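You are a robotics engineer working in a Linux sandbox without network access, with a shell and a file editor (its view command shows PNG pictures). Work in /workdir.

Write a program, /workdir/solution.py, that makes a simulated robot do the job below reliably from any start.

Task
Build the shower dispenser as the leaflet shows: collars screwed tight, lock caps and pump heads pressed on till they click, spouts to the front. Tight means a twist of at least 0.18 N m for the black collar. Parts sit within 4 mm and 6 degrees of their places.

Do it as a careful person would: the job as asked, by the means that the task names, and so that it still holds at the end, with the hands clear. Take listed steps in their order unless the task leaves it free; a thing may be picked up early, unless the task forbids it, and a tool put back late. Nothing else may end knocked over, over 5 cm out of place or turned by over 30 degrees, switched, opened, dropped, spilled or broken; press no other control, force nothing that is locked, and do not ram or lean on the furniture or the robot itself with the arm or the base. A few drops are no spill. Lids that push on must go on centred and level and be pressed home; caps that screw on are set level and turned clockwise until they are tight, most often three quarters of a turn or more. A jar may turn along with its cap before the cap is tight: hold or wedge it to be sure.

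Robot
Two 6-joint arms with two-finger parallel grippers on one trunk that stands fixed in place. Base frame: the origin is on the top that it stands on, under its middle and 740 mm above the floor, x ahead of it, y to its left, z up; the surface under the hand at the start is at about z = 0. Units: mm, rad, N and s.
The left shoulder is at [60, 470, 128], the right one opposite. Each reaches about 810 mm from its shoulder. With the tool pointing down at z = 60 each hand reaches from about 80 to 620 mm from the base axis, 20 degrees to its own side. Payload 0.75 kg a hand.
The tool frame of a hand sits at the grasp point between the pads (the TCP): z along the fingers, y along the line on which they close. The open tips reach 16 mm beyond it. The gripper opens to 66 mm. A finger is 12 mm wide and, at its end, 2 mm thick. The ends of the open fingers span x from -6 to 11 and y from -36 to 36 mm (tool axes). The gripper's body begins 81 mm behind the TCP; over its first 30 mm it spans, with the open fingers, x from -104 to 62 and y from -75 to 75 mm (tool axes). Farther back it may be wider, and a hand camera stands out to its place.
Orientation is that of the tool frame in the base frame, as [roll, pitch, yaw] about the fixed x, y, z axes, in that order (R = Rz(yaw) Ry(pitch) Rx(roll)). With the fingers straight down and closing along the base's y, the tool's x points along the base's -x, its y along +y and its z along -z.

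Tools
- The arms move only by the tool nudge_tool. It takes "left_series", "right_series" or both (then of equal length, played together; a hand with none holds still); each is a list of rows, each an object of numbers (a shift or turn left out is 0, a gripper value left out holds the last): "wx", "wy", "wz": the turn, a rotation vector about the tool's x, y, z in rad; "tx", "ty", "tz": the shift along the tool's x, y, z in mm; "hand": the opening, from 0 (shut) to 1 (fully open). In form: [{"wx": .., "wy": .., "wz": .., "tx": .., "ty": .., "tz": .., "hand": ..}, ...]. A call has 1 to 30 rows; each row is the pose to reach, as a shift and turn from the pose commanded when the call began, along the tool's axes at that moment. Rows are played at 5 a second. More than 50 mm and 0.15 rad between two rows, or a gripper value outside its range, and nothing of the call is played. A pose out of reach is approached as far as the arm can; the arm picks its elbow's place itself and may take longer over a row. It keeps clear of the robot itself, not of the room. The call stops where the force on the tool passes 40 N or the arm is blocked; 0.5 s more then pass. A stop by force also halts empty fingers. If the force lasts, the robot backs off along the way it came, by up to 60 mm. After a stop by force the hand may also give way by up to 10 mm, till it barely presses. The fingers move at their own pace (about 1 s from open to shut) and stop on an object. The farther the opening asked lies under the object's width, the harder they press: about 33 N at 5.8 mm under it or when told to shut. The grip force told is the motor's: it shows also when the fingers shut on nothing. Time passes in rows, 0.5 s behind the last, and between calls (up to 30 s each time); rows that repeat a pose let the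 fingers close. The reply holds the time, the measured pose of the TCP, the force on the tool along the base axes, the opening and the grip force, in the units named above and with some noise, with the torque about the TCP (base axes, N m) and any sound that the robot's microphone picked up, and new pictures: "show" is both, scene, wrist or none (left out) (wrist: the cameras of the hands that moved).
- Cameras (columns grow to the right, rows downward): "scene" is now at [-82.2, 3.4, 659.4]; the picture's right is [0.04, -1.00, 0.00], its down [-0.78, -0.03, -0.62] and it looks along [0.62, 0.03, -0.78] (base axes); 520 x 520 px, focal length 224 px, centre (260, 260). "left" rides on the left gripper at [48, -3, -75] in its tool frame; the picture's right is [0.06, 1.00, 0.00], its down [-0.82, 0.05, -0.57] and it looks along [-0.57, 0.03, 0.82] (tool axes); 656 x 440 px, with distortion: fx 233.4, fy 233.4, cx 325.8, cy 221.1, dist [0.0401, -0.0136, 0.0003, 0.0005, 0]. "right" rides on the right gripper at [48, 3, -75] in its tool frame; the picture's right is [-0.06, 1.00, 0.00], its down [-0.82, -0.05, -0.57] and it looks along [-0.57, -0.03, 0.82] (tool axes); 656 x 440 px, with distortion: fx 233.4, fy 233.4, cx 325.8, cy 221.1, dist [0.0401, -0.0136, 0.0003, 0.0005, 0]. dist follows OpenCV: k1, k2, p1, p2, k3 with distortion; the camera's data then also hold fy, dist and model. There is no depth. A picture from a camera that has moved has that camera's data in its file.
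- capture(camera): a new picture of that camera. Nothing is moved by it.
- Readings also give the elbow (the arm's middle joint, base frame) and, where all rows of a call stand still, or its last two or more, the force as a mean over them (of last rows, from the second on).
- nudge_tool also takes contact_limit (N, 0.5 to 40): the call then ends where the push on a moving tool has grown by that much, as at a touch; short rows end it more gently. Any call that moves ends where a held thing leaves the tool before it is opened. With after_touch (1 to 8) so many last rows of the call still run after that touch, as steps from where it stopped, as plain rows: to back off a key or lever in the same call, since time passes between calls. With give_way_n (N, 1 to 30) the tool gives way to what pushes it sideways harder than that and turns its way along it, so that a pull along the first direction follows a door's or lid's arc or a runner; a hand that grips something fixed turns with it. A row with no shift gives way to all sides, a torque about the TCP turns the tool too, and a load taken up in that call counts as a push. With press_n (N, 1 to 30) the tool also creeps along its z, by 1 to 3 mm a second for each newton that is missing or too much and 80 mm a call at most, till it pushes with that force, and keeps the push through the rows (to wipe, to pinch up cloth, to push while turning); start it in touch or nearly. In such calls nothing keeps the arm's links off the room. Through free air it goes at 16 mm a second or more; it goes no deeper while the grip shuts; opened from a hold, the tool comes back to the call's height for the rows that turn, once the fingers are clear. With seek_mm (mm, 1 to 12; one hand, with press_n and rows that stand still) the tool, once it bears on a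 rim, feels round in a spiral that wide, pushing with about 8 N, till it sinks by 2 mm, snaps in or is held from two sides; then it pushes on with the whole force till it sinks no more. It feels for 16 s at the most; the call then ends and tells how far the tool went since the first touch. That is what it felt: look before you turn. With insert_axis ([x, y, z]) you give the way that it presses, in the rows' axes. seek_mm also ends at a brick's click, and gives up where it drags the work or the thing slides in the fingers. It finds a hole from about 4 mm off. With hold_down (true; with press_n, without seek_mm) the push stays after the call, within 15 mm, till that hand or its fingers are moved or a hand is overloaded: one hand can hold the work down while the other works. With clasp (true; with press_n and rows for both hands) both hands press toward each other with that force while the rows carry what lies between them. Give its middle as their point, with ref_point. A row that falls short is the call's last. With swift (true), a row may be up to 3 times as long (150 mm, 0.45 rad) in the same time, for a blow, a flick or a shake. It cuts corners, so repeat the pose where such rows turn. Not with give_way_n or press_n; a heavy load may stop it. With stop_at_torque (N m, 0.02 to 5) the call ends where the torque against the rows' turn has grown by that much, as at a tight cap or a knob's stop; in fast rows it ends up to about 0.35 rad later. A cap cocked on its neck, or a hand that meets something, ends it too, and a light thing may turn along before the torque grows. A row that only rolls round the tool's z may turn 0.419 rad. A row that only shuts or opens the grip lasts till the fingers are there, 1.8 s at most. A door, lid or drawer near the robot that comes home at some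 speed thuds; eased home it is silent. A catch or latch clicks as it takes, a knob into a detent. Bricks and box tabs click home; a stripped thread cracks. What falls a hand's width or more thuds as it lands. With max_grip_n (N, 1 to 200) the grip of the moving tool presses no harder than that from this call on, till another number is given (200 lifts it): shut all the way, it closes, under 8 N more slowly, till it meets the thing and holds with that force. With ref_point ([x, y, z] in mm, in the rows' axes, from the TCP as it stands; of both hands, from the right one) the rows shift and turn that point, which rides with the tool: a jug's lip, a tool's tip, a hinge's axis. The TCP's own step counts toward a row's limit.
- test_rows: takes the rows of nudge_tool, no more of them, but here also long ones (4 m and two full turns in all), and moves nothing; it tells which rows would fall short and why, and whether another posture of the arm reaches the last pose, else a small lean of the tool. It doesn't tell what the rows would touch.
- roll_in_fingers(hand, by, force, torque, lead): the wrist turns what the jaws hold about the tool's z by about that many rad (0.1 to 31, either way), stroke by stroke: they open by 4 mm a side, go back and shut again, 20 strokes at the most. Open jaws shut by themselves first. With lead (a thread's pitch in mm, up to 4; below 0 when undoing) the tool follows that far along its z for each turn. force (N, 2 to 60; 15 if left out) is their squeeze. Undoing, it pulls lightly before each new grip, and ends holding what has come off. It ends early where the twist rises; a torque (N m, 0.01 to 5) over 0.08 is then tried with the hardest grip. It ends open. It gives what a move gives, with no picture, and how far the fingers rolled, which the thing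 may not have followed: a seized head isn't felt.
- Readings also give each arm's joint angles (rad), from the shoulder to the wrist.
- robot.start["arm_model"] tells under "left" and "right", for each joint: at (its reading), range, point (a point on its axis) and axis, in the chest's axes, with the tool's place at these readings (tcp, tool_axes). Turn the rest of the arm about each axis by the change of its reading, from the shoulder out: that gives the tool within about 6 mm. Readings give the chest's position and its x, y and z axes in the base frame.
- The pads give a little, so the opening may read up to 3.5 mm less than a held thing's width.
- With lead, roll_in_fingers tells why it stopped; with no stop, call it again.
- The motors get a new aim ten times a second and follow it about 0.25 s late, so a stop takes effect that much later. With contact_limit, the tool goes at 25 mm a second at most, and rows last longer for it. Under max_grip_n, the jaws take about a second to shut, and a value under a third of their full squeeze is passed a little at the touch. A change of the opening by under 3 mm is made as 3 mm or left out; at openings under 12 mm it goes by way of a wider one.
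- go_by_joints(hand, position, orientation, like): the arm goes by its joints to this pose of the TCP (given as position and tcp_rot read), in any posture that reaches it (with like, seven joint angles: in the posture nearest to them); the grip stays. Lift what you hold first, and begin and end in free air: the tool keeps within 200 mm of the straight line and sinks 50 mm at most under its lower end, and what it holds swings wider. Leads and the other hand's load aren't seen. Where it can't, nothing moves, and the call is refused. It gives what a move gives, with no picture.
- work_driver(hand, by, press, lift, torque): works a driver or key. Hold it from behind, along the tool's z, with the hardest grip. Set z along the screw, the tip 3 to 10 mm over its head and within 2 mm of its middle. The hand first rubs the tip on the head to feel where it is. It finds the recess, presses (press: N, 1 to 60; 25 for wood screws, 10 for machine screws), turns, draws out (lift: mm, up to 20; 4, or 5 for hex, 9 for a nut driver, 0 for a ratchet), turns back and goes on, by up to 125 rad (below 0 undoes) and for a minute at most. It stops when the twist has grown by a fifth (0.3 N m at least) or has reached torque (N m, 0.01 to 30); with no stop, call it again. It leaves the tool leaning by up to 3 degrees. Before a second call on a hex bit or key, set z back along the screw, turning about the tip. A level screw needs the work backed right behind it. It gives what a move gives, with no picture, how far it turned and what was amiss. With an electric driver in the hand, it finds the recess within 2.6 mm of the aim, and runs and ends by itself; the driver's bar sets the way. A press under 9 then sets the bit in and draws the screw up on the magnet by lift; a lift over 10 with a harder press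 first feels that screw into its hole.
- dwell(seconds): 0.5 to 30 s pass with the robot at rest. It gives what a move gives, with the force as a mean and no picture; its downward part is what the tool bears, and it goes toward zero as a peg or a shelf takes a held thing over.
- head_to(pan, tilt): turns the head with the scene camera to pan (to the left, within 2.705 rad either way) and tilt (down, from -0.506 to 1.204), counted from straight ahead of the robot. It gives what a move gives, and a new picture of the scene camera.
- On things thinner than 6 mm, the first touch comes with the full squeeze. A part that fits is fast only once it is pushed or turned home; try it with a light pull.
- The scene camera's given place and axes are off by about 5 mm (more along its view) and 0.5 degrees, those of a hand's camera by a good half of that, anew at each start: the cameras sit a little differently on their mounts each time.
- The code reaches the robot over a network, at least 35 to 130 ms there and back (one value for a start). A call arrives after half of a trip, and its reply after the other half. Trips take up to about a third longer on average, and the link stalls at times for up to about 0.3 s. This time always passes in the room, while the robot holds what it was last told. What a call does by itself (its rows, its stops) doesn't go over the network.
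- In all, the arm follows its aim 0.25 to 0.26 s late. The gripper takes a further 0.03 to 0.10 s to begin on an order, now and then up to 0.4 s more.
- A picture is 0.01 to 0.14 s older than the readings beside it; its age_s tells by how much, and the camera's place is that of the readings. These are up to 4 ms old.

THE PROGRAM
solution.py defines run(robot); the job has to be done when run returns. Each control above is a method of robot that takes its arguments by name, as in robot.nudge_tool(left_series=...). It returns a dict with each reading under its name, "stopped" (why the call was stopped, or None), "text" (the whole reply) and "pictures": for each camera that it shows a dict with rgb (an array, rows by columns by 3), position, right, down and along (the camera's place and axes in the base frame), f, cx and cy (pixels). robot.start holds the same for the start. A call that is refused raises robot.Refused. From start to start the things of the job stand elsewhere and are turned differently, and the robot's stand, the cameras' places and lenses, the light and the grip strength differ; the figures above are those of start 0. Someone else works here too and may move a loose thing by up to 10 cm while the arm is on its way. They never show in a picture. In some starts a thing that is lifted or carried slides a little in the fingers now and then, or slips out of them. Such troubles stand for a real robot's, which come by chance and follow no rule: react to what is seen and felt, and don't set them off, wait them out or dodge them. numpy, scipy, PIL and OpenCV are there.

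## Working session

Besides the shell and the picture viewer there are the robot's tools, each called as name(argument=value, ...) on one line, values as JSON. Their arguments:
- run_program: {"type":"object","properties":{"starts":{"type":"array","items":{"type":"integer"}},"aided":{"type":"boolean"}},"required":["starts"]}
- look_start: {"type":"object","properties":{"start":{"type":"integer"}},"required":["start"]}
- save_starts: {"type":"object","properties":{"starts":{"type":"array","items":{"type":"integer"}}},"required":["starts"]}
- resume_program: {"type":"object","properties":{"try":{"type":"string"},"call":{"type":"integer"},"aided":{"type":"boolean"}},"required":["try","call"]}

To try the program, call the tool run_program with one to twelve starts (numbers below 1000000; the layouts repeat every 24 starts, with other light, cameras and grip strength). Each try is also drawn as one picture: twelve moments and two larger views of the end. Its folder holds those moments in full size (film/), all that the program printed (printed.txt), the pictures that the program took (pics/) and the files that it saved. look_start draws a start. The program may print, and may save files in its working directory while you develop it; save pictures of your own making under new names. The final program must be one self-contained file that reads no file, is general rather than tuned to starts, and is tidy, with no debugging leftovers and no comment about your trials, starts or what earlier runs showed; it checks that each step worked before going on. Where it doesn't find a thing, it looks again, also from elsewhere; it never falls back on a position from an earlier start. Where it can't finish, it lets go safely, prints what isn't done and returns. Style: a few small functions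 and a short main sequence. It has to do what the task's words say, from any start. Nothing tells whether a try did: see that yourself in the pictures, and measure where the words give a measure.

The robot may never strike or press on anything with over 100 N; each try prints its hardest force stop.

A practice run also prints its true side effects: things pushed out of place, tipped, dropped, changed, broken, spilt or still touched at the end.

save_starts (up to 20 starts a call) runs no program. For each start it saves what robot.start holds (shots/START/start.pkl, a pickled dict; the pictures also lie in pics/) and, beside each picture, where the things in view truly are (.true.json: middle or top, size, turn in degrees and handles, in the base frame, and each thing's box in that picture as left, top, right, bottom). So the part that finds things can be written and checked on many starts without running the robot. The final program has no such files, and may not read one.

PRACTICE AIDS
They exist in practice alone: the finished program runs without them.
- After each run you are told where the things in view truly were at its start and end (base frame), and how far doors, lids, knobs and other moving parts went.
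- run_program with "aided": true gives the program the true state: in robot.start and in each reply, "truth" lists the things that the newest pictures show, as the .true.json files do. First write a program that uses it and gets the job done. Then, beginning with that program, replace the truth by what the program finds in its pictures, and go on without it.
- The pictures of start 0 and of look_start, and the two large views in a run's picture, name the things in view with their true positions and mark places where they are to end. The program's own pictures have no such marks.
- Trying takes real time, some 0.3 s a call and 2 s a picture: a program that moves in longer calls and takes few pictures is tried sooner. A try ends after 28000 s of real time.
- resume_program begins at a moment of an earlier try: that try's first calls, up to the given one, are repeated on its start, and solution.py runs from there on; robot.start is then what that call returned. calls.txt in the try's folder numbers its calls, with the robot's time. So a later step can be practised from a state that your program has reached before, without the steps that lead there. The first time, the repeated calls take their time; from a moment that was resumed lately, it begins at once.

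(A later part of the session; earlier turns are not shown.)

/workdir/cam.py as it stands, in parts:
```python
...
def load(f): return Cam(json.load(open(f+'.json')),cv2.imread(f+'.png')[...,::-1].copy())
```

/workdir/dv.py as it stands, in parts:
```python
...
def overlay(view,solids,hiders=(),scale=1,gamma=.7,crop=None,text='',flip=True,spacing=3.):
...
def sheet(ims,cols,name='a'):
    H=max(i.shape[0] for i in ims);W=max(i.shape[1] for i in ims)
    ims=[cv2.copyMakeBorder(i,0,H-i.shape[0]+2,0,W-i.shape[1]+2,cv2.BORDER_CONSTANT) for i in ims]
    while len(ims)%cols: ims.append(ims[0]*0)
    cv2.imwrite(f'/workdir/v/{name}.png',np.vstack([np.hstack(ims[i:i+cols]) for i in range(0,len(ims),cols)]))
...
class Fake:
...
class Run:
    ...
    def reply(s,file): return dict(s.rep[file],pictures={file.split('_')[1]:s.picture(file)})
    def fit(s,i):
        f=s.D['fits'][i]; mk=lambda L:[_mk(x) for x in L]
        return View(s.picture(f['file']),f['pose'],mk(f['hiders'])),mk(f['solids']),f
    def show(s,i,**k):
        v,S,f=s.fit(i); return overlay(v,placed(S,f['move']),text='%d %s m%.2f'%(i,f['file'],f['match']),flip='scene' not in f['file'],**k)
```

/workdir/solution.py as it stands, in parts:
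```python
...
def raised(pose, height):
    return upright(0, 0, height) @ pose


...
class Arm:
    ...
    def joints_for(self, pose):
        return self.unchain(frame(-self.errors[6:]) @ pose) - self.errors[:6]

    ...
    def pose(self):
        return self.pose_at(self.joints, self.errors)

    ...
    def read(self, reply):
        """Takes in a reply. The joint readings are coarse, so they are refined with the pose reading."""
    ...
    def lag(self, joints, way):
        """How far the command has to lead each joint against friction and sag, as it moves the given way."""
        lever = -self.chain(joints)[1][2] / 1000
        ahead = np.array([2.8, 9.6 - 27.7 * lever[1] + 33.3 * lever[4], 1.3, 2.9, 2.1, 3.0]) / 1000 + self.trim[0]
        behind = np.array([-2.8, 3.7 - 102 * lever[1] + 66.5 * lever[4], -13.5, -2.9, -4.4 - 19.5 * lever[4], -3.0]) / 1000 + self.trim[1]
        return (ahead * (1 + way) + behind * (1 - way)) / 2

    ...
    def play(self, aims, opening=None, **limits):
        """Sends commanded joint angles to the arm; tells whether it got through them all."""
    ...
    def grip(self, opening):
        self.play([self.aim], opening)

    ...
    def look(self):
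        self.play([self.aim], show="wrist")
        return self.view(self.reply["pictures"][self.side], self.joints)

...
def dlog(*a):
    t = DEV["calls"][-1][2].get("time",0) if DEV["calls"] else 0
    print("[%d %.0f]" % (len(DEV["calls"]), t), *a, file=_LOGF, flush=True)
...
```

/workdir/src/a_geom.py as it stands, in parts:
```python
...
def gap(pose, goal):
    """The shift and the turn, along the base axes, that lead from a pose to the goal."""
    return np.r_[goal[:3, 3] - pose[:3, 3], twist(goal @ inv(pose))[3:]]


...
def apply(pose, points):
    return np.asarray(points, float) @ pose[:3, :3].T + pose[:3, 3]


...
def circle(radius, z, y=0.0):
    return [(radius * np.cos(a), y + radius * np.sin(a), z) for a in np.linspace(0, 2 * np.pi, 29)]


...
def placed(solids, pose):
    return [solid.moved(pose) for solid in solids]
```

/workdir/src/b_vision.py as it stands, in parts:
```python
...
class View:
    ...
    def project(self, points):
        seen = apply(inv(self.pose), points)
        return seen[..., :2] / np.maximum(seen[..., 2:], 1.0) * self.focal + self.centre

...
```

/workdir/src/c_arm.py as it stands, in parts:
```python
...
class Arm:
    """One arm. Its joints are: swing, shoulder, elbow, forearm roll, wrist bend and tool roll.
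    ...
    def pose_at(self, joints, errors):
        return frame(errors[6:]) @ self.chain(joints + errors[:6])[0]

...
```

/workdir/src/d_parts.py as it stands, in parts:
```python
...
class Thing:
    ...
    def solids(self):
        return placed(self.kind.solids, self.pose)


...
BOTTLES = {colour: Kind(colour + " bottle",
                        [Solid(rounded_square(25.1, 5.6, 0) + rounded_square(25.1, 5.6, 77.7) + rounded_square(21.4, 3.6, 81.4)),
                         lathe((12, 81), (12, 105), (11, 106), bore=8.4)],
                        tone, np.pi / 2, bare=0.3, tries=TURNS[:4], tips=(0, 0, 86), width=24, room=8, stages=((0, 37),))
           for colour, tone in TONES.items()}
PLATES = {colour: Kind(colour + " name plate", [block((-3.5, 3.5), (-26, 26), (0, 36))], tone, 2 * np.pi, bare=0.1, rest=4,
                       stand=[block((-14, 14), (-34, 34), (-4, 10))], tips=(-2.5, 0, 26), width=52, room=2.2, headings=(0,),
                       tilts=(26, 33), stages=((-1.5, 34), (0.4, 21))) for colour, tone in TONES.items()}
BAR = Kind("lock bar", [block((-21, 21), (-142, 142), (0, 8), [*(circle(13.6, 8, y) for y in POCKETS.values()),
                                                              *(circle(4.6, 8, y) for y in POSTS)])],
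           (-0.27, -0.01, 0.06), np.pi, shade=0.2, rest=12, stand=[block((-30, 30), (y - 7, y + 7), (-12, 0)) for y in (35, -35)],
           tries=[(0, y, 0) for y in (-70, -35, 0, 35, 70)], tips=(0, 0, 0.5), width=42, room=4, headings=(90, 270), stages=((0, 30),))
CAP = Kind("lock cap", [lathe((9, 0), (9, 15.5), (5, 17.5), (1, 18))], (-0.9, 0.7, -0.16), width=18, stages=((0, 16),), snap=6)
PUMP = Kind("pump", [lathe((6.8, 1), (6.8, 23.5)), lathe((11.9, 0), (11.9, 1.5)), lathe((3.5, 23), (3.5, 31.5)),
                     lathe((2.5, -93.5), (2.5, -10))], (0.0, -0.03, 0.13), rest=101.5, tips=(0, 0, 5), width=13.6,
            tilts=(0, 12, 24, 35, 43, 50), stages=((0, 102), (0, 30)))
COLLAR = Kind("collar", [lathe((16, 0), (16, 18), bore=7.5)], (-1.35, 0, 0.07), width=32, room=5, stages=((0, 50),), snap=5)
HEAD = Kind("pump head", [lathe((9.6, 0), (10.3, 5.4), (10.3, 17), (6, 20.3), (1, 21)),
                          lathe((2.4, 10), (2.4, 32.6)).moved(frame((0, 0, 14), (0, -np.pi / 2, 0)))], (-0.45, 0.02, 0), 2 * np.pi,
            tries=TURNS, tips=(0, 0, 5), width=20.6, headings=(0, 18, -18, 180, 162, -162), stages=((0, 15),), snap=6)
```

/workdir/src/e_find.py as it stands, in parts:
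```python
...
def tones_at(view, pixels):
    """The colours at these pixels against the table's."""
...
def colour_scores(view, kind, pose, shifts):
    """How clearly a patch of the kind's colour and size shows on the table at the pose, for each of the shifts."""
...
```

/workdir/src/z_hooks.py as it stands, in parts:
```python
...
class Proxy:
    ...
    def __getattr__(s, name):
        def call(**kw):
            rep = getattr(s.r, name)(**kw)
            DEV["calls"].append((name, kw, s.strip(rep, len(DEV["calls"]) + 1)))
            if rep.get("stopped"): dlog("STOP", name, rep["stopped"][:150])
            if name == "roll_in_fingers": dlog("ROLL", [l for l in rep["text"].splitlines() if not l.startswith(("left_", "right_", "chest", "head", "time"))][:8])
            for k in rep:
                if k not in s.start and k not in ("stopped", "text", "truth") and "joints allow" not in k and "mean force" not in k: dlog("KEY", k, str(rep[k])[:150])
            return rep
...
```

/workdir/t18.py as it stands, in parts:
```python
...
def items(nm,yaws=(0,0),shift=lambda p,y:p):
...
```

View /workdir/v/a.png

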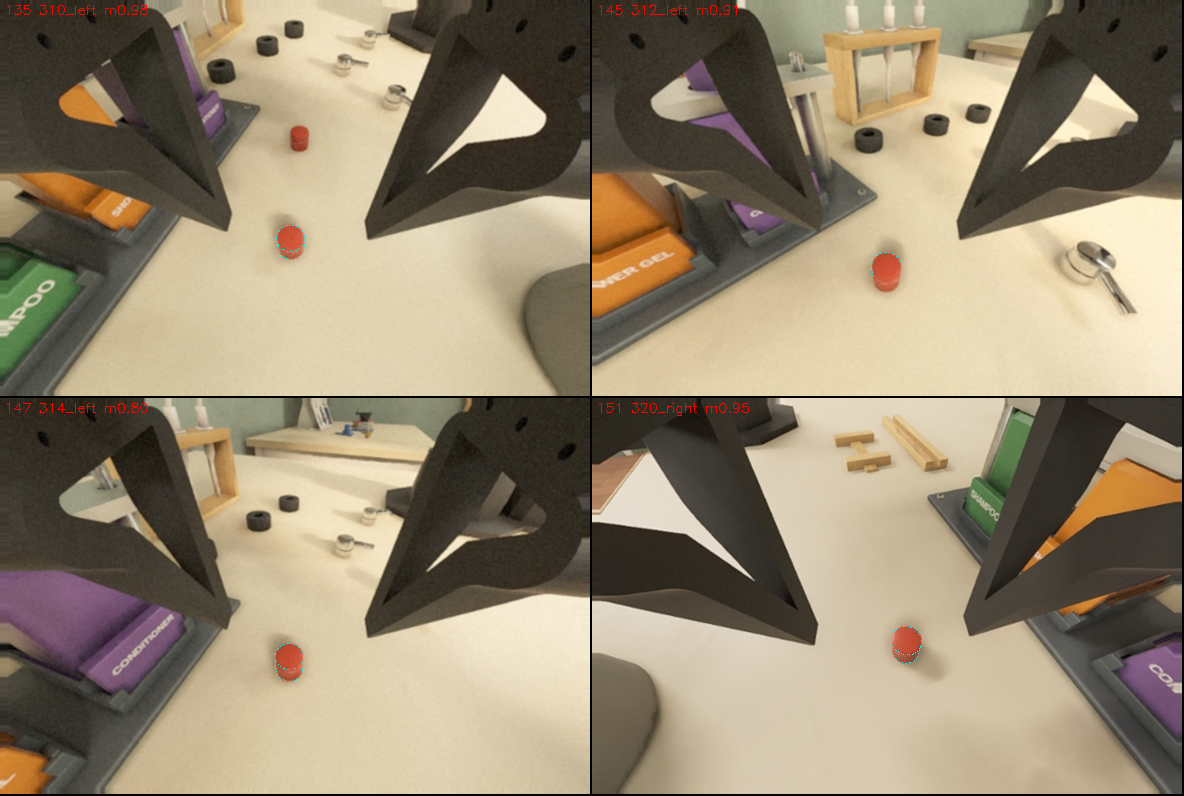

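```bash
cd /workdir && export OMP_NUM_THREADS=1 OPENBLAS_NUM_THREADS=1 && cat > t32.py <<'E'
from dv import *
kinds={len(k.solids[0].points):k for k in (CAP,COLLAR,HEAD,PUMP,BAR)}
for nm in('011_start6','011_start1','011_start3'):
  R=Run(nm); done=set()
  for i,f in enumerate(R.D['fits']):
    if f['who'].startswith('fit_standing') and f['match']>.6:
        v,S,f=R.fit(i); S=placed(S,f['move'])
        for k in [*BOTTLES.values(),*PLATES.values(),CAP,COLLAR,HEAD,PUMP,BAR]:
            a=k.solids[0].points; b=S[0].points
            if a.shape==b.shape and abs(norm(a-a.mean(0))-norm(b-b.mean(0)))<.1: break
        else: continue
        Rm=Rotation.align_vectors(b-b.mean(0),a-a.mean(0))[0].as_matrix(); T=np.eye(4); T[:3,:3]=Rm; T[:3,3]=b.mean(0)-Rm@a.mean(0)
        key=(f['file'],*(T[:2,3]/20).round())
        if key in done or k.name.startswith('green'): continue
        done.add(key)
        px=v.project(b.mean(0)+(b-b.mean(0))*.5)
        print(k.name,f['file'],np.median(tones_at(v,px),0),'%.2f'%colour_scores(v,k,T,np.zeros((1,3)))[0],end=' | ')
  print()
R=Run('011_start6'); A=Arm(Fake(R.D['start']),'left')
for m in R.D['moves']:
    if 172<=m['n']<=190: print(m['n'],m['who'],gap(A.pose_at(m['want'],m['errors']),A.pose_at(m['q'],m['errors']))*[1,1,1,57,57,57],(m['q']-m['q0'])*1000,A.pose_at(m['q'],m['errors'])[:3,3])
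E
python3 t32.py; sed -n '/^\[166 /,/^\[190 /p' runs/011_start6/dev.txt | cut -c1-140
```

```text
lock bar 282_left [-0.4  -0.    0.04] 0.09 | lock cap 310_left [-1.14  1.06 -0.21] 0.00 | lock cap 310_left [-1.31  1.05 -0.14] 0.13 | pump head 310_left [-0.68  0.04 -0.03] 0.21 | lock cap 312_left [-1.18  1.06 -0.17] 0.00 | lock cap 314_left [-1.25  1.07 -0.19] 0.00 | lock cap 320_right [-1.18  1.03 -0.21] 0.00 | pump 326_right [ 0.15 -0.05  0.12] -0.01 | pump 326_right [ 0.09 -0.02  0.11] 0.05 | pump 326_right [-0.06  0.03  0.06] -0.00 | pump 370_right [ 0.45 -0.07  0.2 ] -0.00 | pump 370_right [ 0.47 -0.06  0.2 ] -0.00 | collar 370_right [-1.53 -0.06  0.19] 0.06 | pump 418_right [ 0.11 -0.04  0.14] -0.01 | collar 418_right [-1.06 -0.03  0.14] 0.00 | collar 465_right [-1.4  -0.05  0.12] 0.28 | collar 519_right [-1.53 -0.02  0.13] 0.44 | collar 519_right [-1.96 -0.03  0.12] 0.15 | pump head 519_right [-0.55 -0.1   0.18] -0.06 | 
lock bar 123_left [-0.35 -0.04  0.1 ] 0.00 | lock bar 223_left [-0.15 -0.01  0.02] 0.00 | lock bar 225_left [-0.44 -0.    0.06] 0.06 | lock bar 225_left [-0.52 -0.    0.06] 0.00 | 
lock bar 114_left [-0.39  0.28  0.01] -0.01 | lock bar 146_left [-0.09  0.13  0.01] 0.00 | lock bar 210_left [-0.77 -0.4  -0.26] -0.01 | lock bar 210_left [-0.02 -0.02  0.04] 0.00 | lock bar 212_left [-0.28 -0.02  0.09] 0.04 | 
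172 settle [ 0.03 -0.52  0.83 -0.08  0.14 -0.09] [ 0.81 -0.24 -7.44 -0.12  3.36  4.07] [293.87  -2.45  83.17]
173 settle [-0.23 -0.4   0.18 -0.03  0.06 -0.11] [-0.15  0.01 -0.98 -0.88  2.02  1.32] [293.69  -2.36  83.38]
174 lower [-0.48  0.08  0.33 -0.12 -0.09 -0.13] [  0.13   1.85  17.01   4.68 -20.32 -10.59] [293.56  -1.77  77.71]
175 lower [-0.67 -0.06 -0.41  0.17  0.09 -0.12] [ 0.12 11.    2.38 -0.06 -6.89 -3.46] [293.38  -1.91  71.3 ]
176 lower [-0.26  0.29 -0.03  0.01  0.01  0.03] [ 0.65  0.73  6.09  2.87 -7.71 -7.12] [293.78  -1.57  69.34]
178 settle [-1.9   0.31 -0.54  0.21  0.1   0.08] [ 4.25  0.33  0.36 -5.14 -3.26  5.42] [295.    -1.02  68.39]
179 settle [-1.11 -0.06 -0.23 -0.04  0.38  0.1 ] [ 0.1   0.   -0.5   1.68 -2.   -2.57] [295.4   -1.49  68.69]
180 settle [-0.4  -0.49 -0.01 -0.22  0.31  0.04] [ 1.2  -0.45  0.36  0.61 -4.03  0.38] [296.13  -1.91  68.91]
181 settle [-0.32 -0.56 -0.12 -0.16  0.1   0.01] [-0.03  0.16  0.48  1.55 -0.89 -0.06] [296.33  -1.93  68.81]
183 settle [-0.46  0.06 -1.51  0.05 -0.01 -0.02] [-1.    6.62 -5.2   1.07  6.8   0.8 ] [296.09  -1.69  66.99]
184 settle [-0.43 -0.14  0.23 -0.    0.13  0.01] [ 1.12 -0.07 -1.42 -3.34  0.05  2.15] [296.21  -1.86  67.19]
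185 settle [-0.4  -0.22 -0.09 -0.09  0.14  0.01] [ 0.07 -0.22 -0.07 -0.3  -0.49 -0.29] [296.21  -1.98  67.3 ]
186 settle [-0.39 -0.05 -0.02 -0.01  0.13  0.06] [-0.04  0.16 -0.93  0.03  2.12  0.15] [296.23  -1.81  67.49]
187 lower [ 0.01 -1.53  2.96 -0.55 -0.09 -0.04] [  2.46   1.63   7.34  -1.62 -20.08  -3.83] [296.89  -3.17  64.44]
188 lower [-0.17 -1.74  5.98 -0.57 -0.36 -0.04] [-2.01 -0.06  1.65  5.6  -1.41 -5.06] [296.71  -3.38  64.43]
189 wiggle [-0.48 -0.55  1.46 -0.57  0.36  0.32] [ 1.65 -1.69  2.99 -7.46 -7.57 -5.22] [296.23  -3.94  63.88]
190 lower [ 0.08 -1.9   6.03 -0.53 -0.38 -0.08] [ -2.2    0.02   2.09   7.04 -10.47  -8.91] [296.31  -5.84  63.91]
[166 357] TAKE orange name plate left tilt 26 cost 9.9 w 50.8
[169 367]    fit 96 in_hand<line_up 169_left [-0.44 -0.    1.26 -0.03 -0.29  0.03] m 0.97 n 143
[169 367]    fit 97 register<line_up 169_left [ 0.25 -2.83 -1.12 -1.   -0.01 -0.01] m 0.60 n 993
[173 372] LINE_UP miss (-0.4 -0.5 1.0 | 0.1 -0.0 -0.1)
[176 376] LOWER 21.0 floor 21 off (-0.3 0.3 21.0 | 0.0 0.0 0.0) F [0.7, -3.3, 3.2]
[177 376]    fit 98 in_hand<line_up 177_left [-0.39  0.04  0.35 -0.   -0.14  0.01] m 0.83 n 145
[177 376]    fit 99 register<line_up 177_left [ 0.56 -2.53 -0.22 -0.92  0.   -0.08] m 0.59 n 987
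[182 382]    fit 100 in_hand<line_up 182_left [-0.09 -0.    0.1  -0.01 -0.08  0.01] m 0.78 n 145
[182 382]    fit 101 register<line_up 182_left [ 0.54 -2.57 -0.27 -0.83 -0.05 -0.06] m 0.60 n 1019
[186 387] LINE_UP miss (-0.7 -0.2 -1.0 | 0.1 -0.2 0.1)
[188 390] LOWER 16.9 floor -2 off (-0.2 -1.7 16.9 | -0.6 -0.4 -0.0) F [-1.0, -3.0, 11.0]
[189 396] WIGGLE 1.8
[190 397] LOWER 16.4 floor -2 off (0.1 -1.9 16.4 | -0.5 -0.4 -0.1) F [-1.2, -1.3, 10.0]
```

```bash
cd /workdir && export OMP_NUM_THREADS=1 OPENBLAS_NUM_THREADS=1 && cat > t33.py <<'E'
from dv import *
R=Run('011_start6')
v,S,f=R.fit(101); _,S2,f2=R.fit(100)
v.hiders=v.hiders[:4]
sheet([overlay(v,placed(S,f['move'])+placed(S2,f2['move']),scale=2.4,spacing=2)[330:1000,200:1500]],1)
E
python3 t33.py; grep register runs/011_start[136]/dev.txt | awk '{print $(NF-2)}' | tr '\n' ' '
```

```text
0.96 0.92 0.93 0.86 0.87 0.88 0.86 0.67 0.58 0.72 0.65 0.59 0.71 0.70 0.61 0.65 0.73 0.99 0.96 0.94 0.93 0.89 0.93 0.88 0.68 0.65 0.62 0.73 0.70 0.68 0.65 0.65 0.70 0.73 0.74 0.73 0.74 0.78 0.82 0.82 0.91 0.85 0.68 0.67 0.68 0.69 0.65 0.63 0.63 0.60 0.59 0.60 0.61 0.61 0.59 0.60 0.59 0.55 0.59 0.66 0.58 0.66 0.99 0.88 0.85 0.75 0.84 0.85 0.76 0.80 0.80 0.80 0.74 0.80 0.62 0.65 0.60 0.64 0.59 0.82 0.73 
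```

View /workdir/v/a.png

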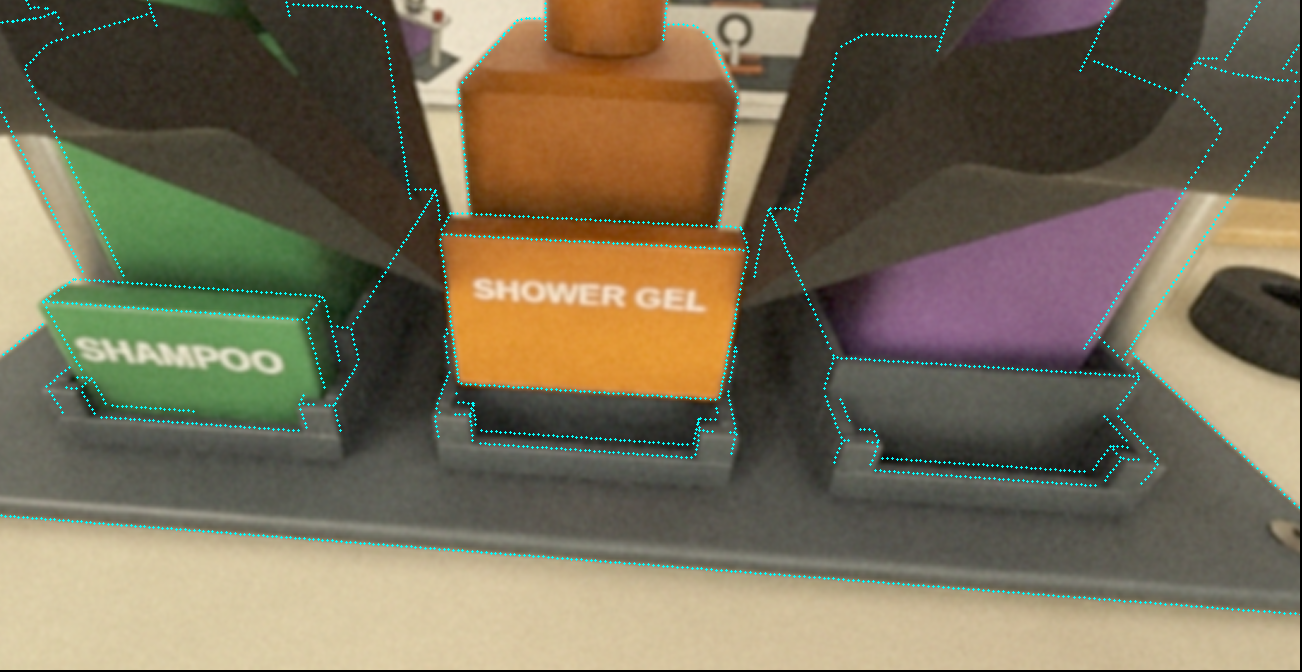

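```bash
cd /workdir && export OMP_NUM_THREADS=1 OPENBLAS_NUM_THREADS=1 && cat > t34.py <<'E'
from dv import *
R=Run('011_start6')
for i in (135,145,147,151,222,241):
    v,S,f=R.fit(i); c=apply(f['move'],S[0].points).mean(0)
    px=v.project(np.array(circle(30,0))+[c[0],c[1],0]); t=tones_at(v,px); print(f['file'],np.median(t,0),t.std(0))
ims=[]
for n in ('333','334','352','353','368','473','474','500','505','513'):
    I=[i for i,f in enumerate(R.D['fits']) if abs(int(f['file'][:3])-int(n))<3 and f['who'].startswith(('in_hand','inspect'))]
    print(n,I)
E
python3 t34.py; python3 - <<'E'
import pickle
D=pickle.load(open('/workdir/runs/011_start6/dev.pkl','rb'))
for k in (507,508): print(D['calls'][k][0],D['calls'][k][2]['text'][:1200] if k==508 else D['calls'][k][2]['right_position'])
print([(i,f['file'],f['who'][:7]) for i,f in enumerate(D['fits']) if i>170 and f['who'].startswith(('in_hand','inspect'))])
E
```

```text
310_left [ 0.03 -0.01  0.  ] [0.04 0.01 0.01]
312_left [ 0.03 -0.    0.01] [0.07 0.01 0.01]
314_left [-0.04  0.01 -0.01] [0.06 0.01 0.01]
320_right [-0.05  0.01 -0.02] [0.03 0.01 0.01]
465_right [ 0.32 -0.02  0.02] [0.47 0.02 0.04]
519_right [ 0.24 -0.02  0.03] [0.17 0.02 0.02]
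333 [173]
334 [173]
352 [175]
353 [175]
368 [178]
473 [231]
474 [231]
500 [236]
505 [238]
513 [240]
nudge_tool [316.9, -507.8, 258.6]
roll_in_fingers time: 1032.2
left_position: [335.5, 82.2, 114.1]
left_tcp_rot: [-3.11, 0.031, -0.885]
left_force: [1.0, -0.2, 2.1]
left_mean force: [1.0, -1.0, 2.54]
left_ft_torque: [0.01, 0.08, 0.06]
left_width: 66.1
left_grip_force: 0.2
left_joint angles: [0.965, 0.464, 0.0, 1.295, -0.03, 1.415, -3.058]
left_elbow: [167.0, 316.2, 370.0]
right_position: [317.3, -508.1, 257.8]
right_tcp_rot: [-3.119, -0.035, 2.965]
right_force: [0.0, 0.3, -0.3]
right_mean force: [-0.36, -0.26, 0.07]
right_ft_torque: [-0.02, -0.03, 0.02]
right_width: 66.1
right_grip_force: 0.0
right_joint angles: [-0.131, -0.3, 0.0, 1.787, -0.021, 1.691, 0.042]
right_elbow: [28.8, -466.2, 432.1]
chest position: [0.0, 0.0, 128.2]
chest axes: [[1.0, 0.0, 0.0], [0.0, 1.0, 0.0], [0.0, 0.0, 1.0]]
head pan, tilt: [0.0, 0.998]
fingers rolled: 3.264
strokes: 5
[(173, '335_right', 'in_hand'), (175, '353_right', 'in_hand'), (178, '368_right', 'inspect'), (196, '381_right', 'in_hand'), (198, '401_right', 'in_hand'), (201, '416_right', 'inspect'), (214, '428_right', 'in_hand'), (216, '433_right', 'in_hand'), (218, '451_right', 'in_hand'), (221, '463_right', 'inspect'), (231, '475_right', 'in_hand'), (233, '480_right', 'in_hand'), (236, '500_right', 'inspect'), (238, '505_left', 'inspect'), (240, '513_left', 'inspect'), (253, '526_right', 'in_hand'), (256, '546_right', 'inspect')]
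```

```bash
cd /workdir && export OMP_NUM_THREADS=1 OPENBLAS_NUM_THREADS=1 && cat > t34.py <<'E'
from dv import *
R=Run('011_start6')
for k in (506,507,508,509,510): print(R.D['calls'][k][0],R.D['calls'][k][2]['left_joint angles'],R.D['calls'][k][2]['left_position'],R.D['calls'][k][2]['left_width'])
print(R.D['start']['arm_model']['left']['range'])
sheet([R.show(173,scale=1.6,crop=(200,240)),R.show(175,scale=1.6,crop=(200,240)),R.show(178,scale=3.2,crop=(100,120)),R.show(225,scale=3.2,crop=(100,120)),R.show(231,scale=1.6,crop=(200,240)),R.show(236,scale=3.2,crop=(100,120)),R.show(240,scale=3.2,crop=(100,120)),R.show(256,scale=3.2,crop=(100,120))],4)
E
python3 t34.py
```

```text
nudge_tool [0.962, 0.45, 0.0, 1.23, -0.014, 1.492, 0.145] [335.1, 81.4, 140.1] 42.0
nudge_tool [0.962, 0.45, 0.0, 1.281, -0.016, 1.433, 0.155] [334.7, 81.4, 124.7] 42.0
roll_in_fingers [0.965, 0.464, 0.0, 1.295, -0.03, 1.415, -3.058] [335.5, 82.2, 114.1] 66.1
nudge_tool [0.967, 0.428, 0.0, 1.182, -0.028, 1.546, -3.06] [335.0, 81.9, 165.0] 66.1
go_by_joints [0.967, 0.428, 0.0, 1.178, -0.028, 1.548, -3.06] [334.9, 81.6, 166.1] 66.1
[[-3.05433, 3.05433], [-1.81514, 1.22173], [0.0, 0.0], [0.03491, 3.10669], [-3.05433, 3.05433], [-1.8326, 2.19911], [-3.05433, 3.05433]]
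```

View /workdir/v/a.png

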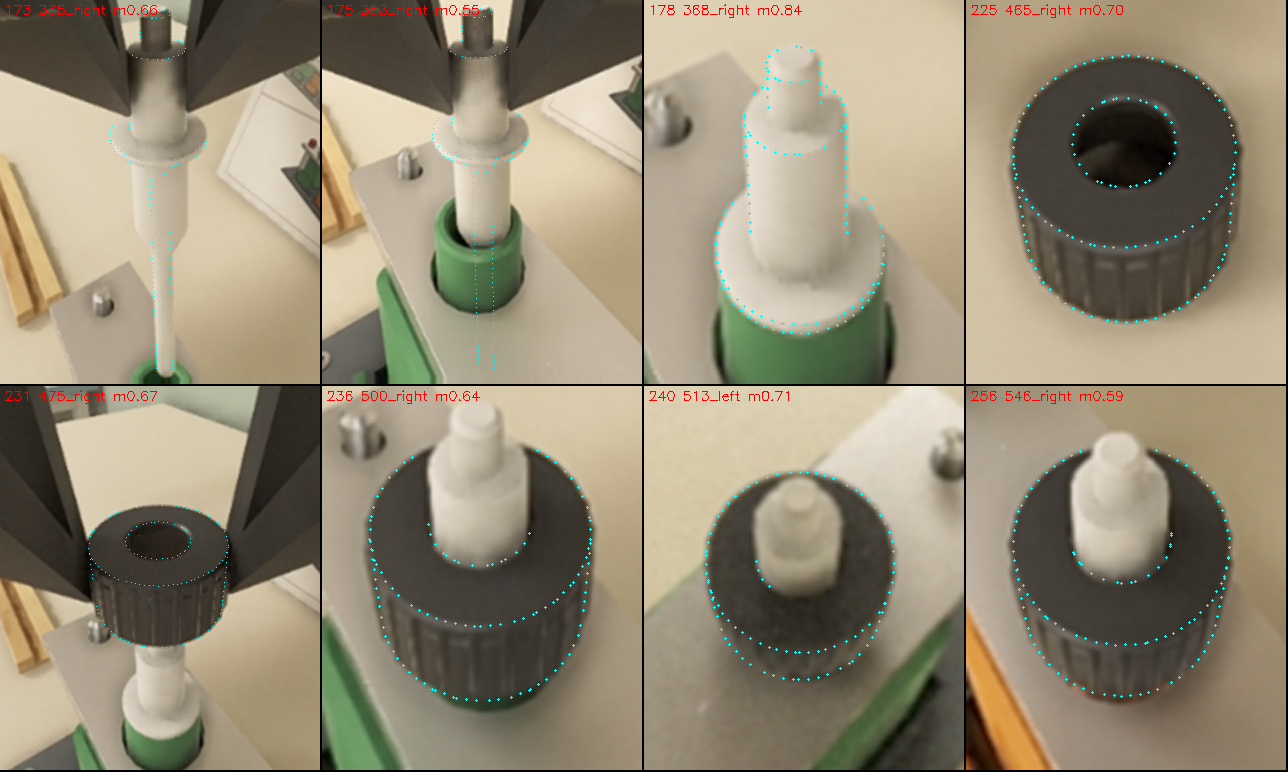

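```bash
cd /workdir && export OMP_NUM_THREADS=1 OPENBLAS_NUM_THREADS=1 && cat build.py; sed -n '505,511p' runs/011_start6/calls.txt | cut -c1-120; python3 - <<'E'
import pickle,base64,zlib
D=pickle.load(open('/workdir/runs/011_start6/dev.pkl','rb'))
m=[m for m in D['moves'] if m['n']<=508][-1]
st={k:v for k,v in D['start'].items() if k not in('pictures','truth')}
open('x2.py','w').write('ST=%r\nM=%r\n'%(st,{k:m[k].tolist() for k in('aim','errors','trim')})+'''
def _run(robot):
    rep=robot.start; robot.start=ST; A=Arm(robot,"left"); A.read(rep)
    A.aim,A.errors,A.trim=(np.array(M[k]) for k in("aim","errors","trim")); A.lost=False
    E=np.eye(6)[5]; q0=A.joints.copy(); z0=A.pose[2,3]; turned=0
    def log(*a): dlog(*a,"roll %.3f lag %.1f dz %.1f w %.1f g %.1f"%(A.joints[5],1000*(A.aim[5]-A.joints[5]),A.pose[2,3]-z0,A.width,A.reply["left_grip_force"]),A.reply["left_force"],A.reply["left_ft_torque"])
    def to(r,dz,push,**k):
        q=A.joints_for(raised(A.pose_at(q0,A.errors),dz)); q[5]=r
        r0=A.aim[5]; n=int(abs(r-r0)/.1)+2
        A.play([np.r_[(q+A.lag(q,np.array([0,push,push,0,0,0])))[:5],x] for x in np.linspace(r0,r,n)[1:]],**k)
    hard=0
    for force in (8,8,8,8):
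        to(-2.2,-turned*.5,0); A.play([A.aim],0,max_grip_n=force); log("grip")
        for r in np.arange(-1.9,2.4,.3):
            to(r,-turned*.5-1,.7); turned+=.3; log("t %.1f"%turned)
            if A.aim[5]-A.joints[5]>.012: hard+=1
            if hard>=4: break
        A.grip(42); A.look(); log("open")
        if hard>=4: break
    turned-=1
    for force in (5,12,17,24,200):
        to(-1.,-turned*.5,0); A.play([A.aim],0,max_grip_n=force); log("grip",force)
        for r in -1+np.array([.02,.04,.07,.1,.15,.25,.4,.6]):
            to(r,-turned*.5,0); log("")
        A.grip(42); A.look(); log("open")
''')
E
python3 build.py x2.py; tail -30 solution.py | head -12 | cut -c1-100
```

```text
# build.py [extra.py|-] [nohooks]
import sys,glob
s=''.join(open(f).read() for f in sorted(glob.glob('/workdir/src/[a-y]_*.py')))
if len(sys.argv)>1 and sys.argv[1]!='-': s+='\n\n'+open(sys.argv[1]).read()
if len(sys.argv)<3: s+=open('/workdir/src/z_hooks.py').read()
compile(s,'solution.py','exec'); open('/workdir/solution.py','w').write(s); print(len(s.splitlines()),'lines')
505 957.5 s nudge_tool
506 958.8 s nudge_tool
507 960.8 s nudge_tool
508 962.8 s nudge_tool
509 1032.2 s roll_in_fingers
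510 1034.9 s nudge_tool
511 1035.7 s go_by_joints
1234 lines
        except Exception as e: dlog(name.upper(), "fmt", e)
        return r
    owner.__setitem__(name, g) if isinstance(owner, dict) else setattr(owner, name, g)
def _p(T): return "(%.1f %.1f %.1f | %.1f %.1f %.1f)" % (*T[:3, 3], *(57.3 * twist(upright(0, 0, 0, 
def _g(a, b): return "(%.1f %.1f %.1f | %.1f %.1f %.1f)" % tuple(gap(a, b) * [1, 1, 1, 57.3, 57.3, 5
_G = globals()
_trace(_G, "take", lambda r, b, p, g: "%s %s" % (p.kind.name, r and "%s tilt %.0f cost %.1f w %.1f" 
_trace(_G, "lower", lambda r, a, t, f: "%.1f floor %s off %s F %s" % (r, f, _g(t, a.pose), a.reply[a
_trace(_G, "press", lambda r, a, t, f: "%.1f off %s F %s" % (r, _g(t, a.pose), a.reply[a.side + "_fo
_trace(_G, "inspect", lambda r, b, a, p: "%s %s" % (p.kind.name, _p(inv(b.built[0].pose) @ p.pose)))
_trace(_G, "line_up", lambda r, b, a, h, o, z: "miss %s" % _g(raised(r, z), a.pose))
_trace(Bench, "locate", lambda r, b, v, p: "%s %s %s" % (p.kind.name, _p(p.pose), [(i, round(f["matc
```

```bash
cd /workdir && sed -i 's/^def _run(robot)/def run(robot)/' x2.py && python3 build.py x2.py
```

```text
1234 lines
```

resume_program(try="011_start6", call=508, aided=true)

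```text
start 6: the program ran to its end; ended at 1082 s after 94 calls; force stops 0; side effects: none; picture: runs/012_start6/film.png
truly, at the start (base frame, mm): green dispenser bottle middle [454.0, 4.0, 53.0], turned 171.0 degrees; green name plate middle [319.0, 238.0, 22.0], turned -90.0 degrees; dip tube pump middle [434.0, -244.0, 71.0], turned -90.0 degrees; orange dispenser bottle middle [453.0, 116.0, 53.0], turned 57.0 degrees; orange name plate middle [319.0, 362.0, 22.0], turned -90.0 degrees; dip tube pump middle [434.0, -300.0, 71.0], turned -90.0 degrees; purple dispenser bottle middle [428.0, 344.0, 53.0], turned 121.0 degrees; purple name plate middle [319.0, 300.0, 22.0], turned -90.0 degrees; dip tube pump middle [434.0, -356.0, 71.0], turned -90.0 degrees; lock bar middle [239.0, 290.0, 16.0], turned -90.0 degrees; black collar middle [356.0, -200.0, 9.0], turned -96.0 degrees; pump head middle [197.0, -264.0, 11.0], turned -88.0 degrees; black collar middle [331.0, -294.0, 9.0], turned 0.0 degrees; pump head middle [131.0, -197.0, 11.0], turned -134.0 degrees; black collar middle [315.0, -373.0, 9.0], turned -75.0 degrees; pump head middle [177.0, -369.0, 11.0], turned -58.0 degrees
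truly, at the end (base frame, mm): green dispenser bottle middle [334.0, 80.0, 59.0], turned 178.0 degrees; green name plate middle [299.0, 80.0, 24.0], turned -90.0 degrees; dip tube pump middle [335.0, 80.0, 83.0], turned -47.0 degrees; orange dispenser bottle middle [334.0, 0.0, 59.0], turned -1.0 degrees; orange name plate middle [300.0, 0.0, 24.0], turned -89.0 degrees; dip tube pump middle [334.0, 0.0, 83.0], turned -61.0 degrees; purple dispenser bottle middle [334.0, -80.0, 59.0], turned 91.0 degrees; purple name plate middle [299.0, -81.0, 24.0], turned -90.0 degrees; dip tube pump middle [333.0, -81.0, 83.0], turned -47.0 degrees; lock bar middle [334.0, 0.0, 91.0], turned -90.0 degrees; black collar middle [334.0, 80.0, 110.0], turned 57.0 degrees; pump head middle [197.0, -264.0, 11.0], turned -88.0 degrees; black collar middle [331.0, -294.0, 9.0], turned 0.0 degrees; pump head middle [131.0, -197.0, 11.0], turned -134.0 degrees; black collar middle [315.0, -373.0, 9.0], turned -75.0 degrees; pump head middle [177.0, -369.0, 11.0], turned -58.0 degrees
```

```bash
cd /workdir; sed -E 's/ \[-?[0-9.]+, -?[0-9.]+, (-?[0-9.]+)\] \[-?[0-9.]+, -?[0-9.]+, (-?[0-9.]+)\]/ F\1 T\2/; s/^\[[0-9]+ [0-9]+\] //' runs/012_start6/dev.txt | awk '{printf "%s | ",$0} /open/{print ""}' | sed -E 's/roll //g; s/ dz / /g'
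```

```text
KEY pictures {} | KEY pictures {} | grip -2.204 lag 3.9 0.6 w 31.8 g 5.8 F0.9 T0.02 | KEY pictures {} | t 0.3 -1.906 lag 5.9 0.3 w 31.8 g 5.0 F9.8 T0.07 | KEY pictures {} | t 0.6 -1.609 lag 8.6 0.2 w 31.8 g 5.8 F5.5 T0.04 | KEY pictures {} | t 0.9 -1.307 lag 6.6 -0.3 w 31.8 g 5.4 F6.9 T0.05 | KEY pictures {} | t 1.2 -1.007 lag 7.3 -0.6 w 31.8 g 5.5 F8.1 T0.0 | KEY pictures {} | t 1.5 -0.708 lag 8.0 -0.7 w 31.8 g 5.7 F0.4 T0.06 | KEY pictures {} | t 1.8 -0.413 lag 13.0 -1.1 w 31.8 g 5.2 F5.3 T0.07 | KEY pictures {} | t 2.1 -0.109 lag 8.9 -1.2 w 31.8 g 4.9 F1.1 T0.07 | KEY pictures {} | t 2.4 0.196 lag 3.8 -1.3 w 31.8 g 4.8 F-0.8 T0.03 | KEY pictures {} | t 2.7 0.490 lag 10.1 -1.5 w 31.8 g 6.0 F3.9 T0.1 | KEY pictures {} | t 3.0 0.793 lag 7.0 -1.6 w 31.8 g 5.7 F1.6 T0.05 | KEY pictures {} | t 3.3 1.093 lag 7.3 -1.6 w 31.8 g 5.4 F-0.2 T0.06 | KEY pictures {} | t 3.6 1.390 lag 9.5 -1.7 w 31.8 g 5.1 F-0.1 T-0.01 | KEY pictures {} | t 3.9 1.687 lag 12.9 -1.9 w 31.8 g 5.1 F-0.1 T0.01 | KEY pictures {} | t 4.2 1.990 lag 9.7 -2.1 w 31.8 g 6.2 F1.9 T0.01 | KEY pictures {} | t 4.5 2.292 lag 8.5 -2.3 w 31.8 g 5.8 F3.8 T0.02 | KEY pictures {} | KEY pictures {'left': {'position': array([381.5,  76.7, 197.8]), 'right': array([-0.06, -1.  , -0.03]), 'down': array([-0.82,  0.03,  0.57]), 'along': array([-0.57 | open 2.295 lag 5.0 -2.8 w 41.6 g 0.1 F3.2 T0.03 | 
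KEY pictures {} | KEY pictures {} | KEY pictures {} | grip -2.198 lag -1.8 -0.9 w 31.1 g 9.2 F7.6 T0.0 | KEY pictures {} | t 4.8 -1.903 lag 2.9 -1.1 w 31.1 g 8.9 F8.3 T0.09 | KEY pictures {} | t 5.1 -1.604 lag 4.5 -1.3 w 31.1 g 9.3 F5.3 T0.07 | KEY pictures {} | t 5.4 -1.310 lag 10.3 -1.6 w 31.1 g 10.1 F12.2 T0.11 | KEY pictures {} | t 5.7 -1.010 lag 9.8 -1.7 w 31.1 g 9.3 F4.1 T0.06 | KEY pictures {} | t 6.0 -0.708 lag 8.1 -1.9 w 31.1 g 9.7 F12.5 T0.09 | KEY pictures {} | t 6.3 -0.402 lag 2.2 -2.0 w 31.1 g 9.9 F4.8 T0.03 | KEY pictures {} | t 6.6 -0.113 lag 12.9 -2.1 w 31.1 g 9.7 F3.6 T0.05 | KEY pictures {} | t 6.9 0.191 lag 9.0 -2.2 w 31.1 g 9.8 F3.3 T0.05 | KEY pictures {} | t 7.2 0.489 lag 10.5 -2.2 w 31.1 g 9.4 F1.2 T0.06 | KEY pictures {} | t 7.5 0.788 lag 12.0 -2.4 w 31.1 g 9.3 F-0.1 T0.09 | KEY pictures {} | KEY pictures {'left': {'position': array([340. , 127.9, 199. ]), 'right': array([ 0.99, -0.13, -0.  ]), 'down': array([-0.1 , -0.83,  0.55]), 'along': array([-0.07 | open 0.792 lag 8.4 -2.7 w 42.0 g 0.0 F1.7 T0.02 | 
KEY pictures {} | KEY pictures {} | grip 5 -1.001 lag 0.8 -1.1 w 31.8 g 7.5 F0.5 T0.01 | KEY pictures {} |  -0.989 lag 8.7 -1.0 w 31.8 g 6.7 F-0.8 T0.05 | KEY pictures {} |  -0.971 lag 10.8 -1.0 w 31.8 g 6.6 F0.9 T0.04 | KEY pictures {} |  -0.942 lag 11.7 -1.1 w 31.8 g 6.1 F0.7 T0.07 | KEY pictures {} |  -0.912 lag 11.6 -1.1 w 31.8 g 6.7 F2.7 T0.03 | KEY pictures {} |  -0.860 lag 9.8 -1.0 w 31.8 g 6.3 F1.2 T0.09 | KEY pictures {} |  -0.760 lag 9.5 -1.0 w 31.8 g 7.1 F2.0 T0.01 | KEY pictures {} |  -0.608 lag 8.2 -1.3 w 31.8 g 6.7 F-0.1 T0.01 | KEY pictures {} |  -0.409 lag 8.9 -1.1 w 31.8 g 7.1 F3.6 T0.03 | KEY pictures {} | KEY pictures {'left': {'position': array([292.6, 102.5, 199.6]), 'right': array([0.49, 0.87, 0.02]), 'down': array([ 0.71, -0.41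,  0.57]), 'along': array([ 0.5 , - | open -0.397 lag -2.6 -1.0 w 41.6 g 0.1 F-1.2 T-0.01 | 
KEY pictures {} | KEY pictures {} | grip 12 -0.998 lag -2.4 -0.9 w 31.8 g 9.9 F0.7 T-0.02 | KEY pictures {} |  -0.988 lag 8.3 -0.9 w 31.8 g 10.1 F3.3 T0.03 | KEY pictures {} |  -0.972 lag 11.6 -0.9 w 31.8 g 10.3 F-0.1 T0.08 | KEY pictures {} |  -0.934 lag 4.2 -0.8 w 31.8 g 9.4 F-0.1 T0.02 | KEY pictures {} |  -0.912 lag 11.8 -0.8 w 31.8 g 10.1 F1.8 T0.03 | KEY pictures {} |  -0.855 lag 5.5 -0.9 w 31.8 g 9.2 F0.3 T0.05 | KEY pictures {} |  -0.758 lag 8.3 -0.7 w 31.8 g 10.2 F0.0 T0.02 | KEY pictures {} |  -0.611 lag 11.5 -0.8 w 31.8 g 9.5 F2.2 T0.08 | KEY pictures {} |  -0.408 lag 7.5 -0.8 w 31.8 g 9.9 F0.9 T0.03 | KEY pictures {} | KEY pictures {'left': {'position': array([292. , 102.4, 199.7]), 'right': array([0.48, 0.88, 0.02]), 'down': array([ 0.72, -0.41,  0.57]), 'along': array([ 0.51, - | open -0.403 lag 3.3 -0.8 w 42.0 g 0.1 F1.0 T0.03 | 
KEY pictures {} | KEY pictures {} | grip 17 -1.003 lag 2.7 -1.1 w 31.8 g 16.2 F2.8 T0.04 | KEY pictures {} |  -0.992 lag 11.8 -1.2 w 31.8 g 16.4 F4.4 T0.07 | KEY pictures {} |  -0.968 lag 7.8 -1.2 w 31.8 g 16.0 F-0.4 T0.03 | KEY pictures {} |  -0.938 lag 8.0 -1.2 w 31.8 g 15.7 F3.7 T0.04 | KEY pictures {} |  -0.906 lag 6.4 -1.2 w 31.8 g 15.8 F2.6 T0.04 | KEY pictures {} |  -0.853 lag 2.9 -1.1 w 31.8 g 16.0 F0.6 T0.01 | KEY pictures {} |  -0.760 lag 9.9 -1.0 w 31.8 g 16.5 F0.0 T0.06 | KEY pictures {} |  -0.608 lag 8.1 -1.0 w 31.8 g 16.2 F0.4 T0.03 | KEY pictures {} |  -0.404 lag 4.0 -0.2 w 31.8 g 16.1 F0.1 T0.04 | KEY pictures {} | KEY pictures {'left': {'position': array([292.7, 102.8, 200.6]), 'right': array([0.48, 0.87, 0.02]), 'down': array([ 0.71, -0.41,  0.57]), 'along': array([ 0.51, - | open -0.399 lag -1.0 -0.1 w 41.6 g 0.1 F0.6 T0.05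 | 
KEY pictures {} | KEY pictures {} | grip 24 -0.998 lag -1.5 -0.3 w 32.2 g 19.3 F2.4 T0.03 | KEY pictures {} |  -0.990 lag 10.2 -0.2 w 32.2 g 19.7 F-0.2 T0.07 | KEY pictures {} |  -0.966 lag 5.8 -0.2 w 32.2 g 19.2 F0.9 T0.05 | KEY pictures {} |  -0.940 lag 10.2 -0.3 w 32.2 g 19.3 F0.2 T0.07 | KEY pictures {} |  -0.907 lag 6.8 -0.3 w 32.2 g 20.1 F1.3 T0.04 | KEY pictures {} |  -0.858 lag 7.7 -0.2 w 32.2 g 19.5 F0.5 T0.02 | KEY pictures {} |  -0.757 lag 7.1 -0.4 w 32.2 g 19.0 F1.2 T0.04 | KEY pictures {} |  -0.607 lag 6.5 -0.3 w 32.2 g 19.1 F0.3 T0.06 | KEY pictures {} |  -0.411 lag 11.4 -0.2 w 32.2 g 19.5 F0.1 T0.04 | KEY pictures {} | KEY pictures {'left': {'position': array([292. , 102.2, 200.6]), 'right': array([0.48, 0.88, 0.02]), 'down': array([ 0.72, -0.4 ,  0.57]), 'along': array([ 0.51, - | open -0.406 lag 5.5 -0.2 w 42.3 g 0.1 F0.6 T0.0 | 
KEY pictures {} | KEY pictures {} | grip 200 -1.003 lag 3.2 0.4 w 32.2 g 33.0 F0.1 T0.03 | KEY pictures {} |  -0.989 lag 9.0 0.7 w 32.2 g 32.8 F0.1 T0.05 | KEY pictures {} |  -0.970 lag 10.1 0.7 w 32.2 g 32.8 F0.5 T0.05 | KEY pictures {} |  -0.942 lag 12.0 0.6 w 32.2 g 32.5 F0.8 T0.1 | KEY pictures {} |  -0.916 lag 16.5 0.5 w 32.2 g 32.9 F-0.7 T0.04 | KEY pictures {} |  -0.855 lag 5.4 0.6 w 32.2 g 33.3 F0.9 T0.02 | KEY pictures {} |  -0.764 lag 14.3 0.5 w 32.2 g 32.6 F-0.6 T0.02 | KEY pictures {} |  -0.614 lag 13.8 0.5 w 32.2 g 32.3 F0.3 T0.07 | KEY pictures {} |  -0.410 lag 10.3 0.5 w 32.2 g 33.2 F0.0 T0.05 | KEY pictures {} | KEY pictures {'left': {'position': array([292.2, 101.8, 201.1]), 'right': array([0.48, 0.88, 0.02]), 'down': array([ 0.71, -0.41,  0.57]), 'along': array([ 0.51, - | open -0.402 lag 2.3 0.5 w 42.0 g 0.1 F-0.1 T-0.01 | 
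```

```bash
cd /workdir && python3 - <<'E'
s=open('x2.py').read()
i=s.index('    def log(')
s=s[:i]+'''    L=[]
    def log(*a): dlog(*a,"dz %.1f w %.1f g %.1f"%(A.pose[2,3]-z0,A.width,A.reply["left_grip_force"]),L); L.clear()
    def to(r,dz,push,**k):
        q=A.joints_for(raised(A.pose_at(q0,A.errors),dz)); q[5]=r
        r0=A.aim[5]; n=int(abs(r-r0)/.1)+2
        A.play([np.r_[(q+A.lag(q,np.array([0,push,push,0,0,0])))[:5],x] for x in np.linspace(r0,r,n)[1:]],**k)
        L.append(round(1000*(A.aim[5]-A.joints[5])))
    for k in range(2):
        to(-2.2,-turned*.48,0); A.play([A.aim],0,max_grip_n=8)
        for r in (-.7,.8,2.3): turned+=1.5; to(r,-turned*.48,.7)
        log("run"); A.grip(42)
    for force in (6,9,12,17,24,200):
        to(-2.2,-6,0); A.play([A.aim],0,max_grip_n=force)
        for r in -2.2+(np.arange(1,22)*.2 if force==6 else np.array([.02,.04,.06,.08,.1,.13,.16,.2,.3,.4,.5,.6,.8])):
            to(r,-6,.3)
        log("force",force); A.grip(42); A.look()
'''
open('x2.py','w').write(s)
s=open('src/z_hooks.py').read()
s=s.replace('("stopped", "text", "truth")','("stopped", "text", "truth", "pictures") and "stopped in" not in k')
open('src/z_hooks.py','w').write(s)
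E
python3 build.py x2.py
```

```text
1230 lines
```

resume_program(try="011_start6", call=508, aided=true)

```text
start 6: the program ran to its end; ended at 1140 s after 125 calls; force stops 0; side effects: none; picture: runs/013_start6/film.png
truly, at the start (base frame, mm): green dispenser bottle middle [454.0, 4.0, 53.0], turned 171.0 degrees; green name plate middle [319.0, 238.0, 22.0], turned -90.0 degrees; dip tube pump middle [434.0, -244.0, 71.0], turned -90.0 degrees; orange dispenser bottle middle [453.0, 116.0, 53.0], turned 57.0 degrees; orange name plate middle [319.0, 362.0, 22.0], turned -90.0 degrees; dip tube pump middle [434.0, -300.0, 71.0], turned -90.0 degrees; purple dispenser bottle middle [428.0, 344.0, 53.0], turned 121.0 degrees; purple name plate middle [319.0, 300.0, 22.0], turned -90.0 degrees; dip tube pump middle [434.0, -356.0, 71.0], turned -90.0 degrees; lock bar middle [239.0, 290.0, 16.0], turned -90.0 degrees; black collar middle [356.0, -200.0, 9.0], turned -96.0 degrees; pump head middle [197.0, -264.0, 11.0], turned -88.0 degrees; black collar middle [331.0, -294.0, 9.0], turned 0.0 degrees; pump head middle [131.0, -197.0, 11.0], turned -134.0 degrees; black collar middle [315.0, -373.0, 9.0], turned -75.0 degrees; pump head middle [177.0, -369.0, 11.0], turned -58.0 degrees
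truly, at the end (base frame, mm): green dispenser bottle middle [334.0, 80.0, 59.0], turned 179.0 degrees; green name plate middle [299.0, 80.0, 24.0], turned -90.0 degrees; dip tube pump middle [334.0, 80.0, 82.0], turned -46.0 degrees; orange dispenser bottle middle [334.0, 0.0, 59.0], turned -1.0 degrees; orange name plate middle [300.0, 0.0, 24.0], turned -89.0 degrees; dip tube pump middle [334.0, 0.0, 83.0], turned -61.0 degrees; purple dispenser bottle middle [334.0, -80.0, 59.0], turned 91.0 degrees; purple name plate middle [299.0, -81.0, 24.0], turned -90.0 degrees; dip tube pump middle [333.0, -81.0, 83.0], turned -47.0 degrees; lock bar middle [335.0, 1.0, 91.0], turned -90.0 degrees; black collar middle [334.0, 80.0, 109.0], turned -86.0 degrees; pump head middle [197.0, -264.0, 11.0], turned -88.0 degrees; black collar middle [331.0, -294.0, 9.0], turned 0.0 degrees; pump head middle [131.0, -197.0, 11.0], turned -134.0 degrees; black collar middle [315.0, -373.0, 9.0], turned -75.0 degrees; pump head middle [177.0, -369.0, 11.0], turned -58.0 degrees
```

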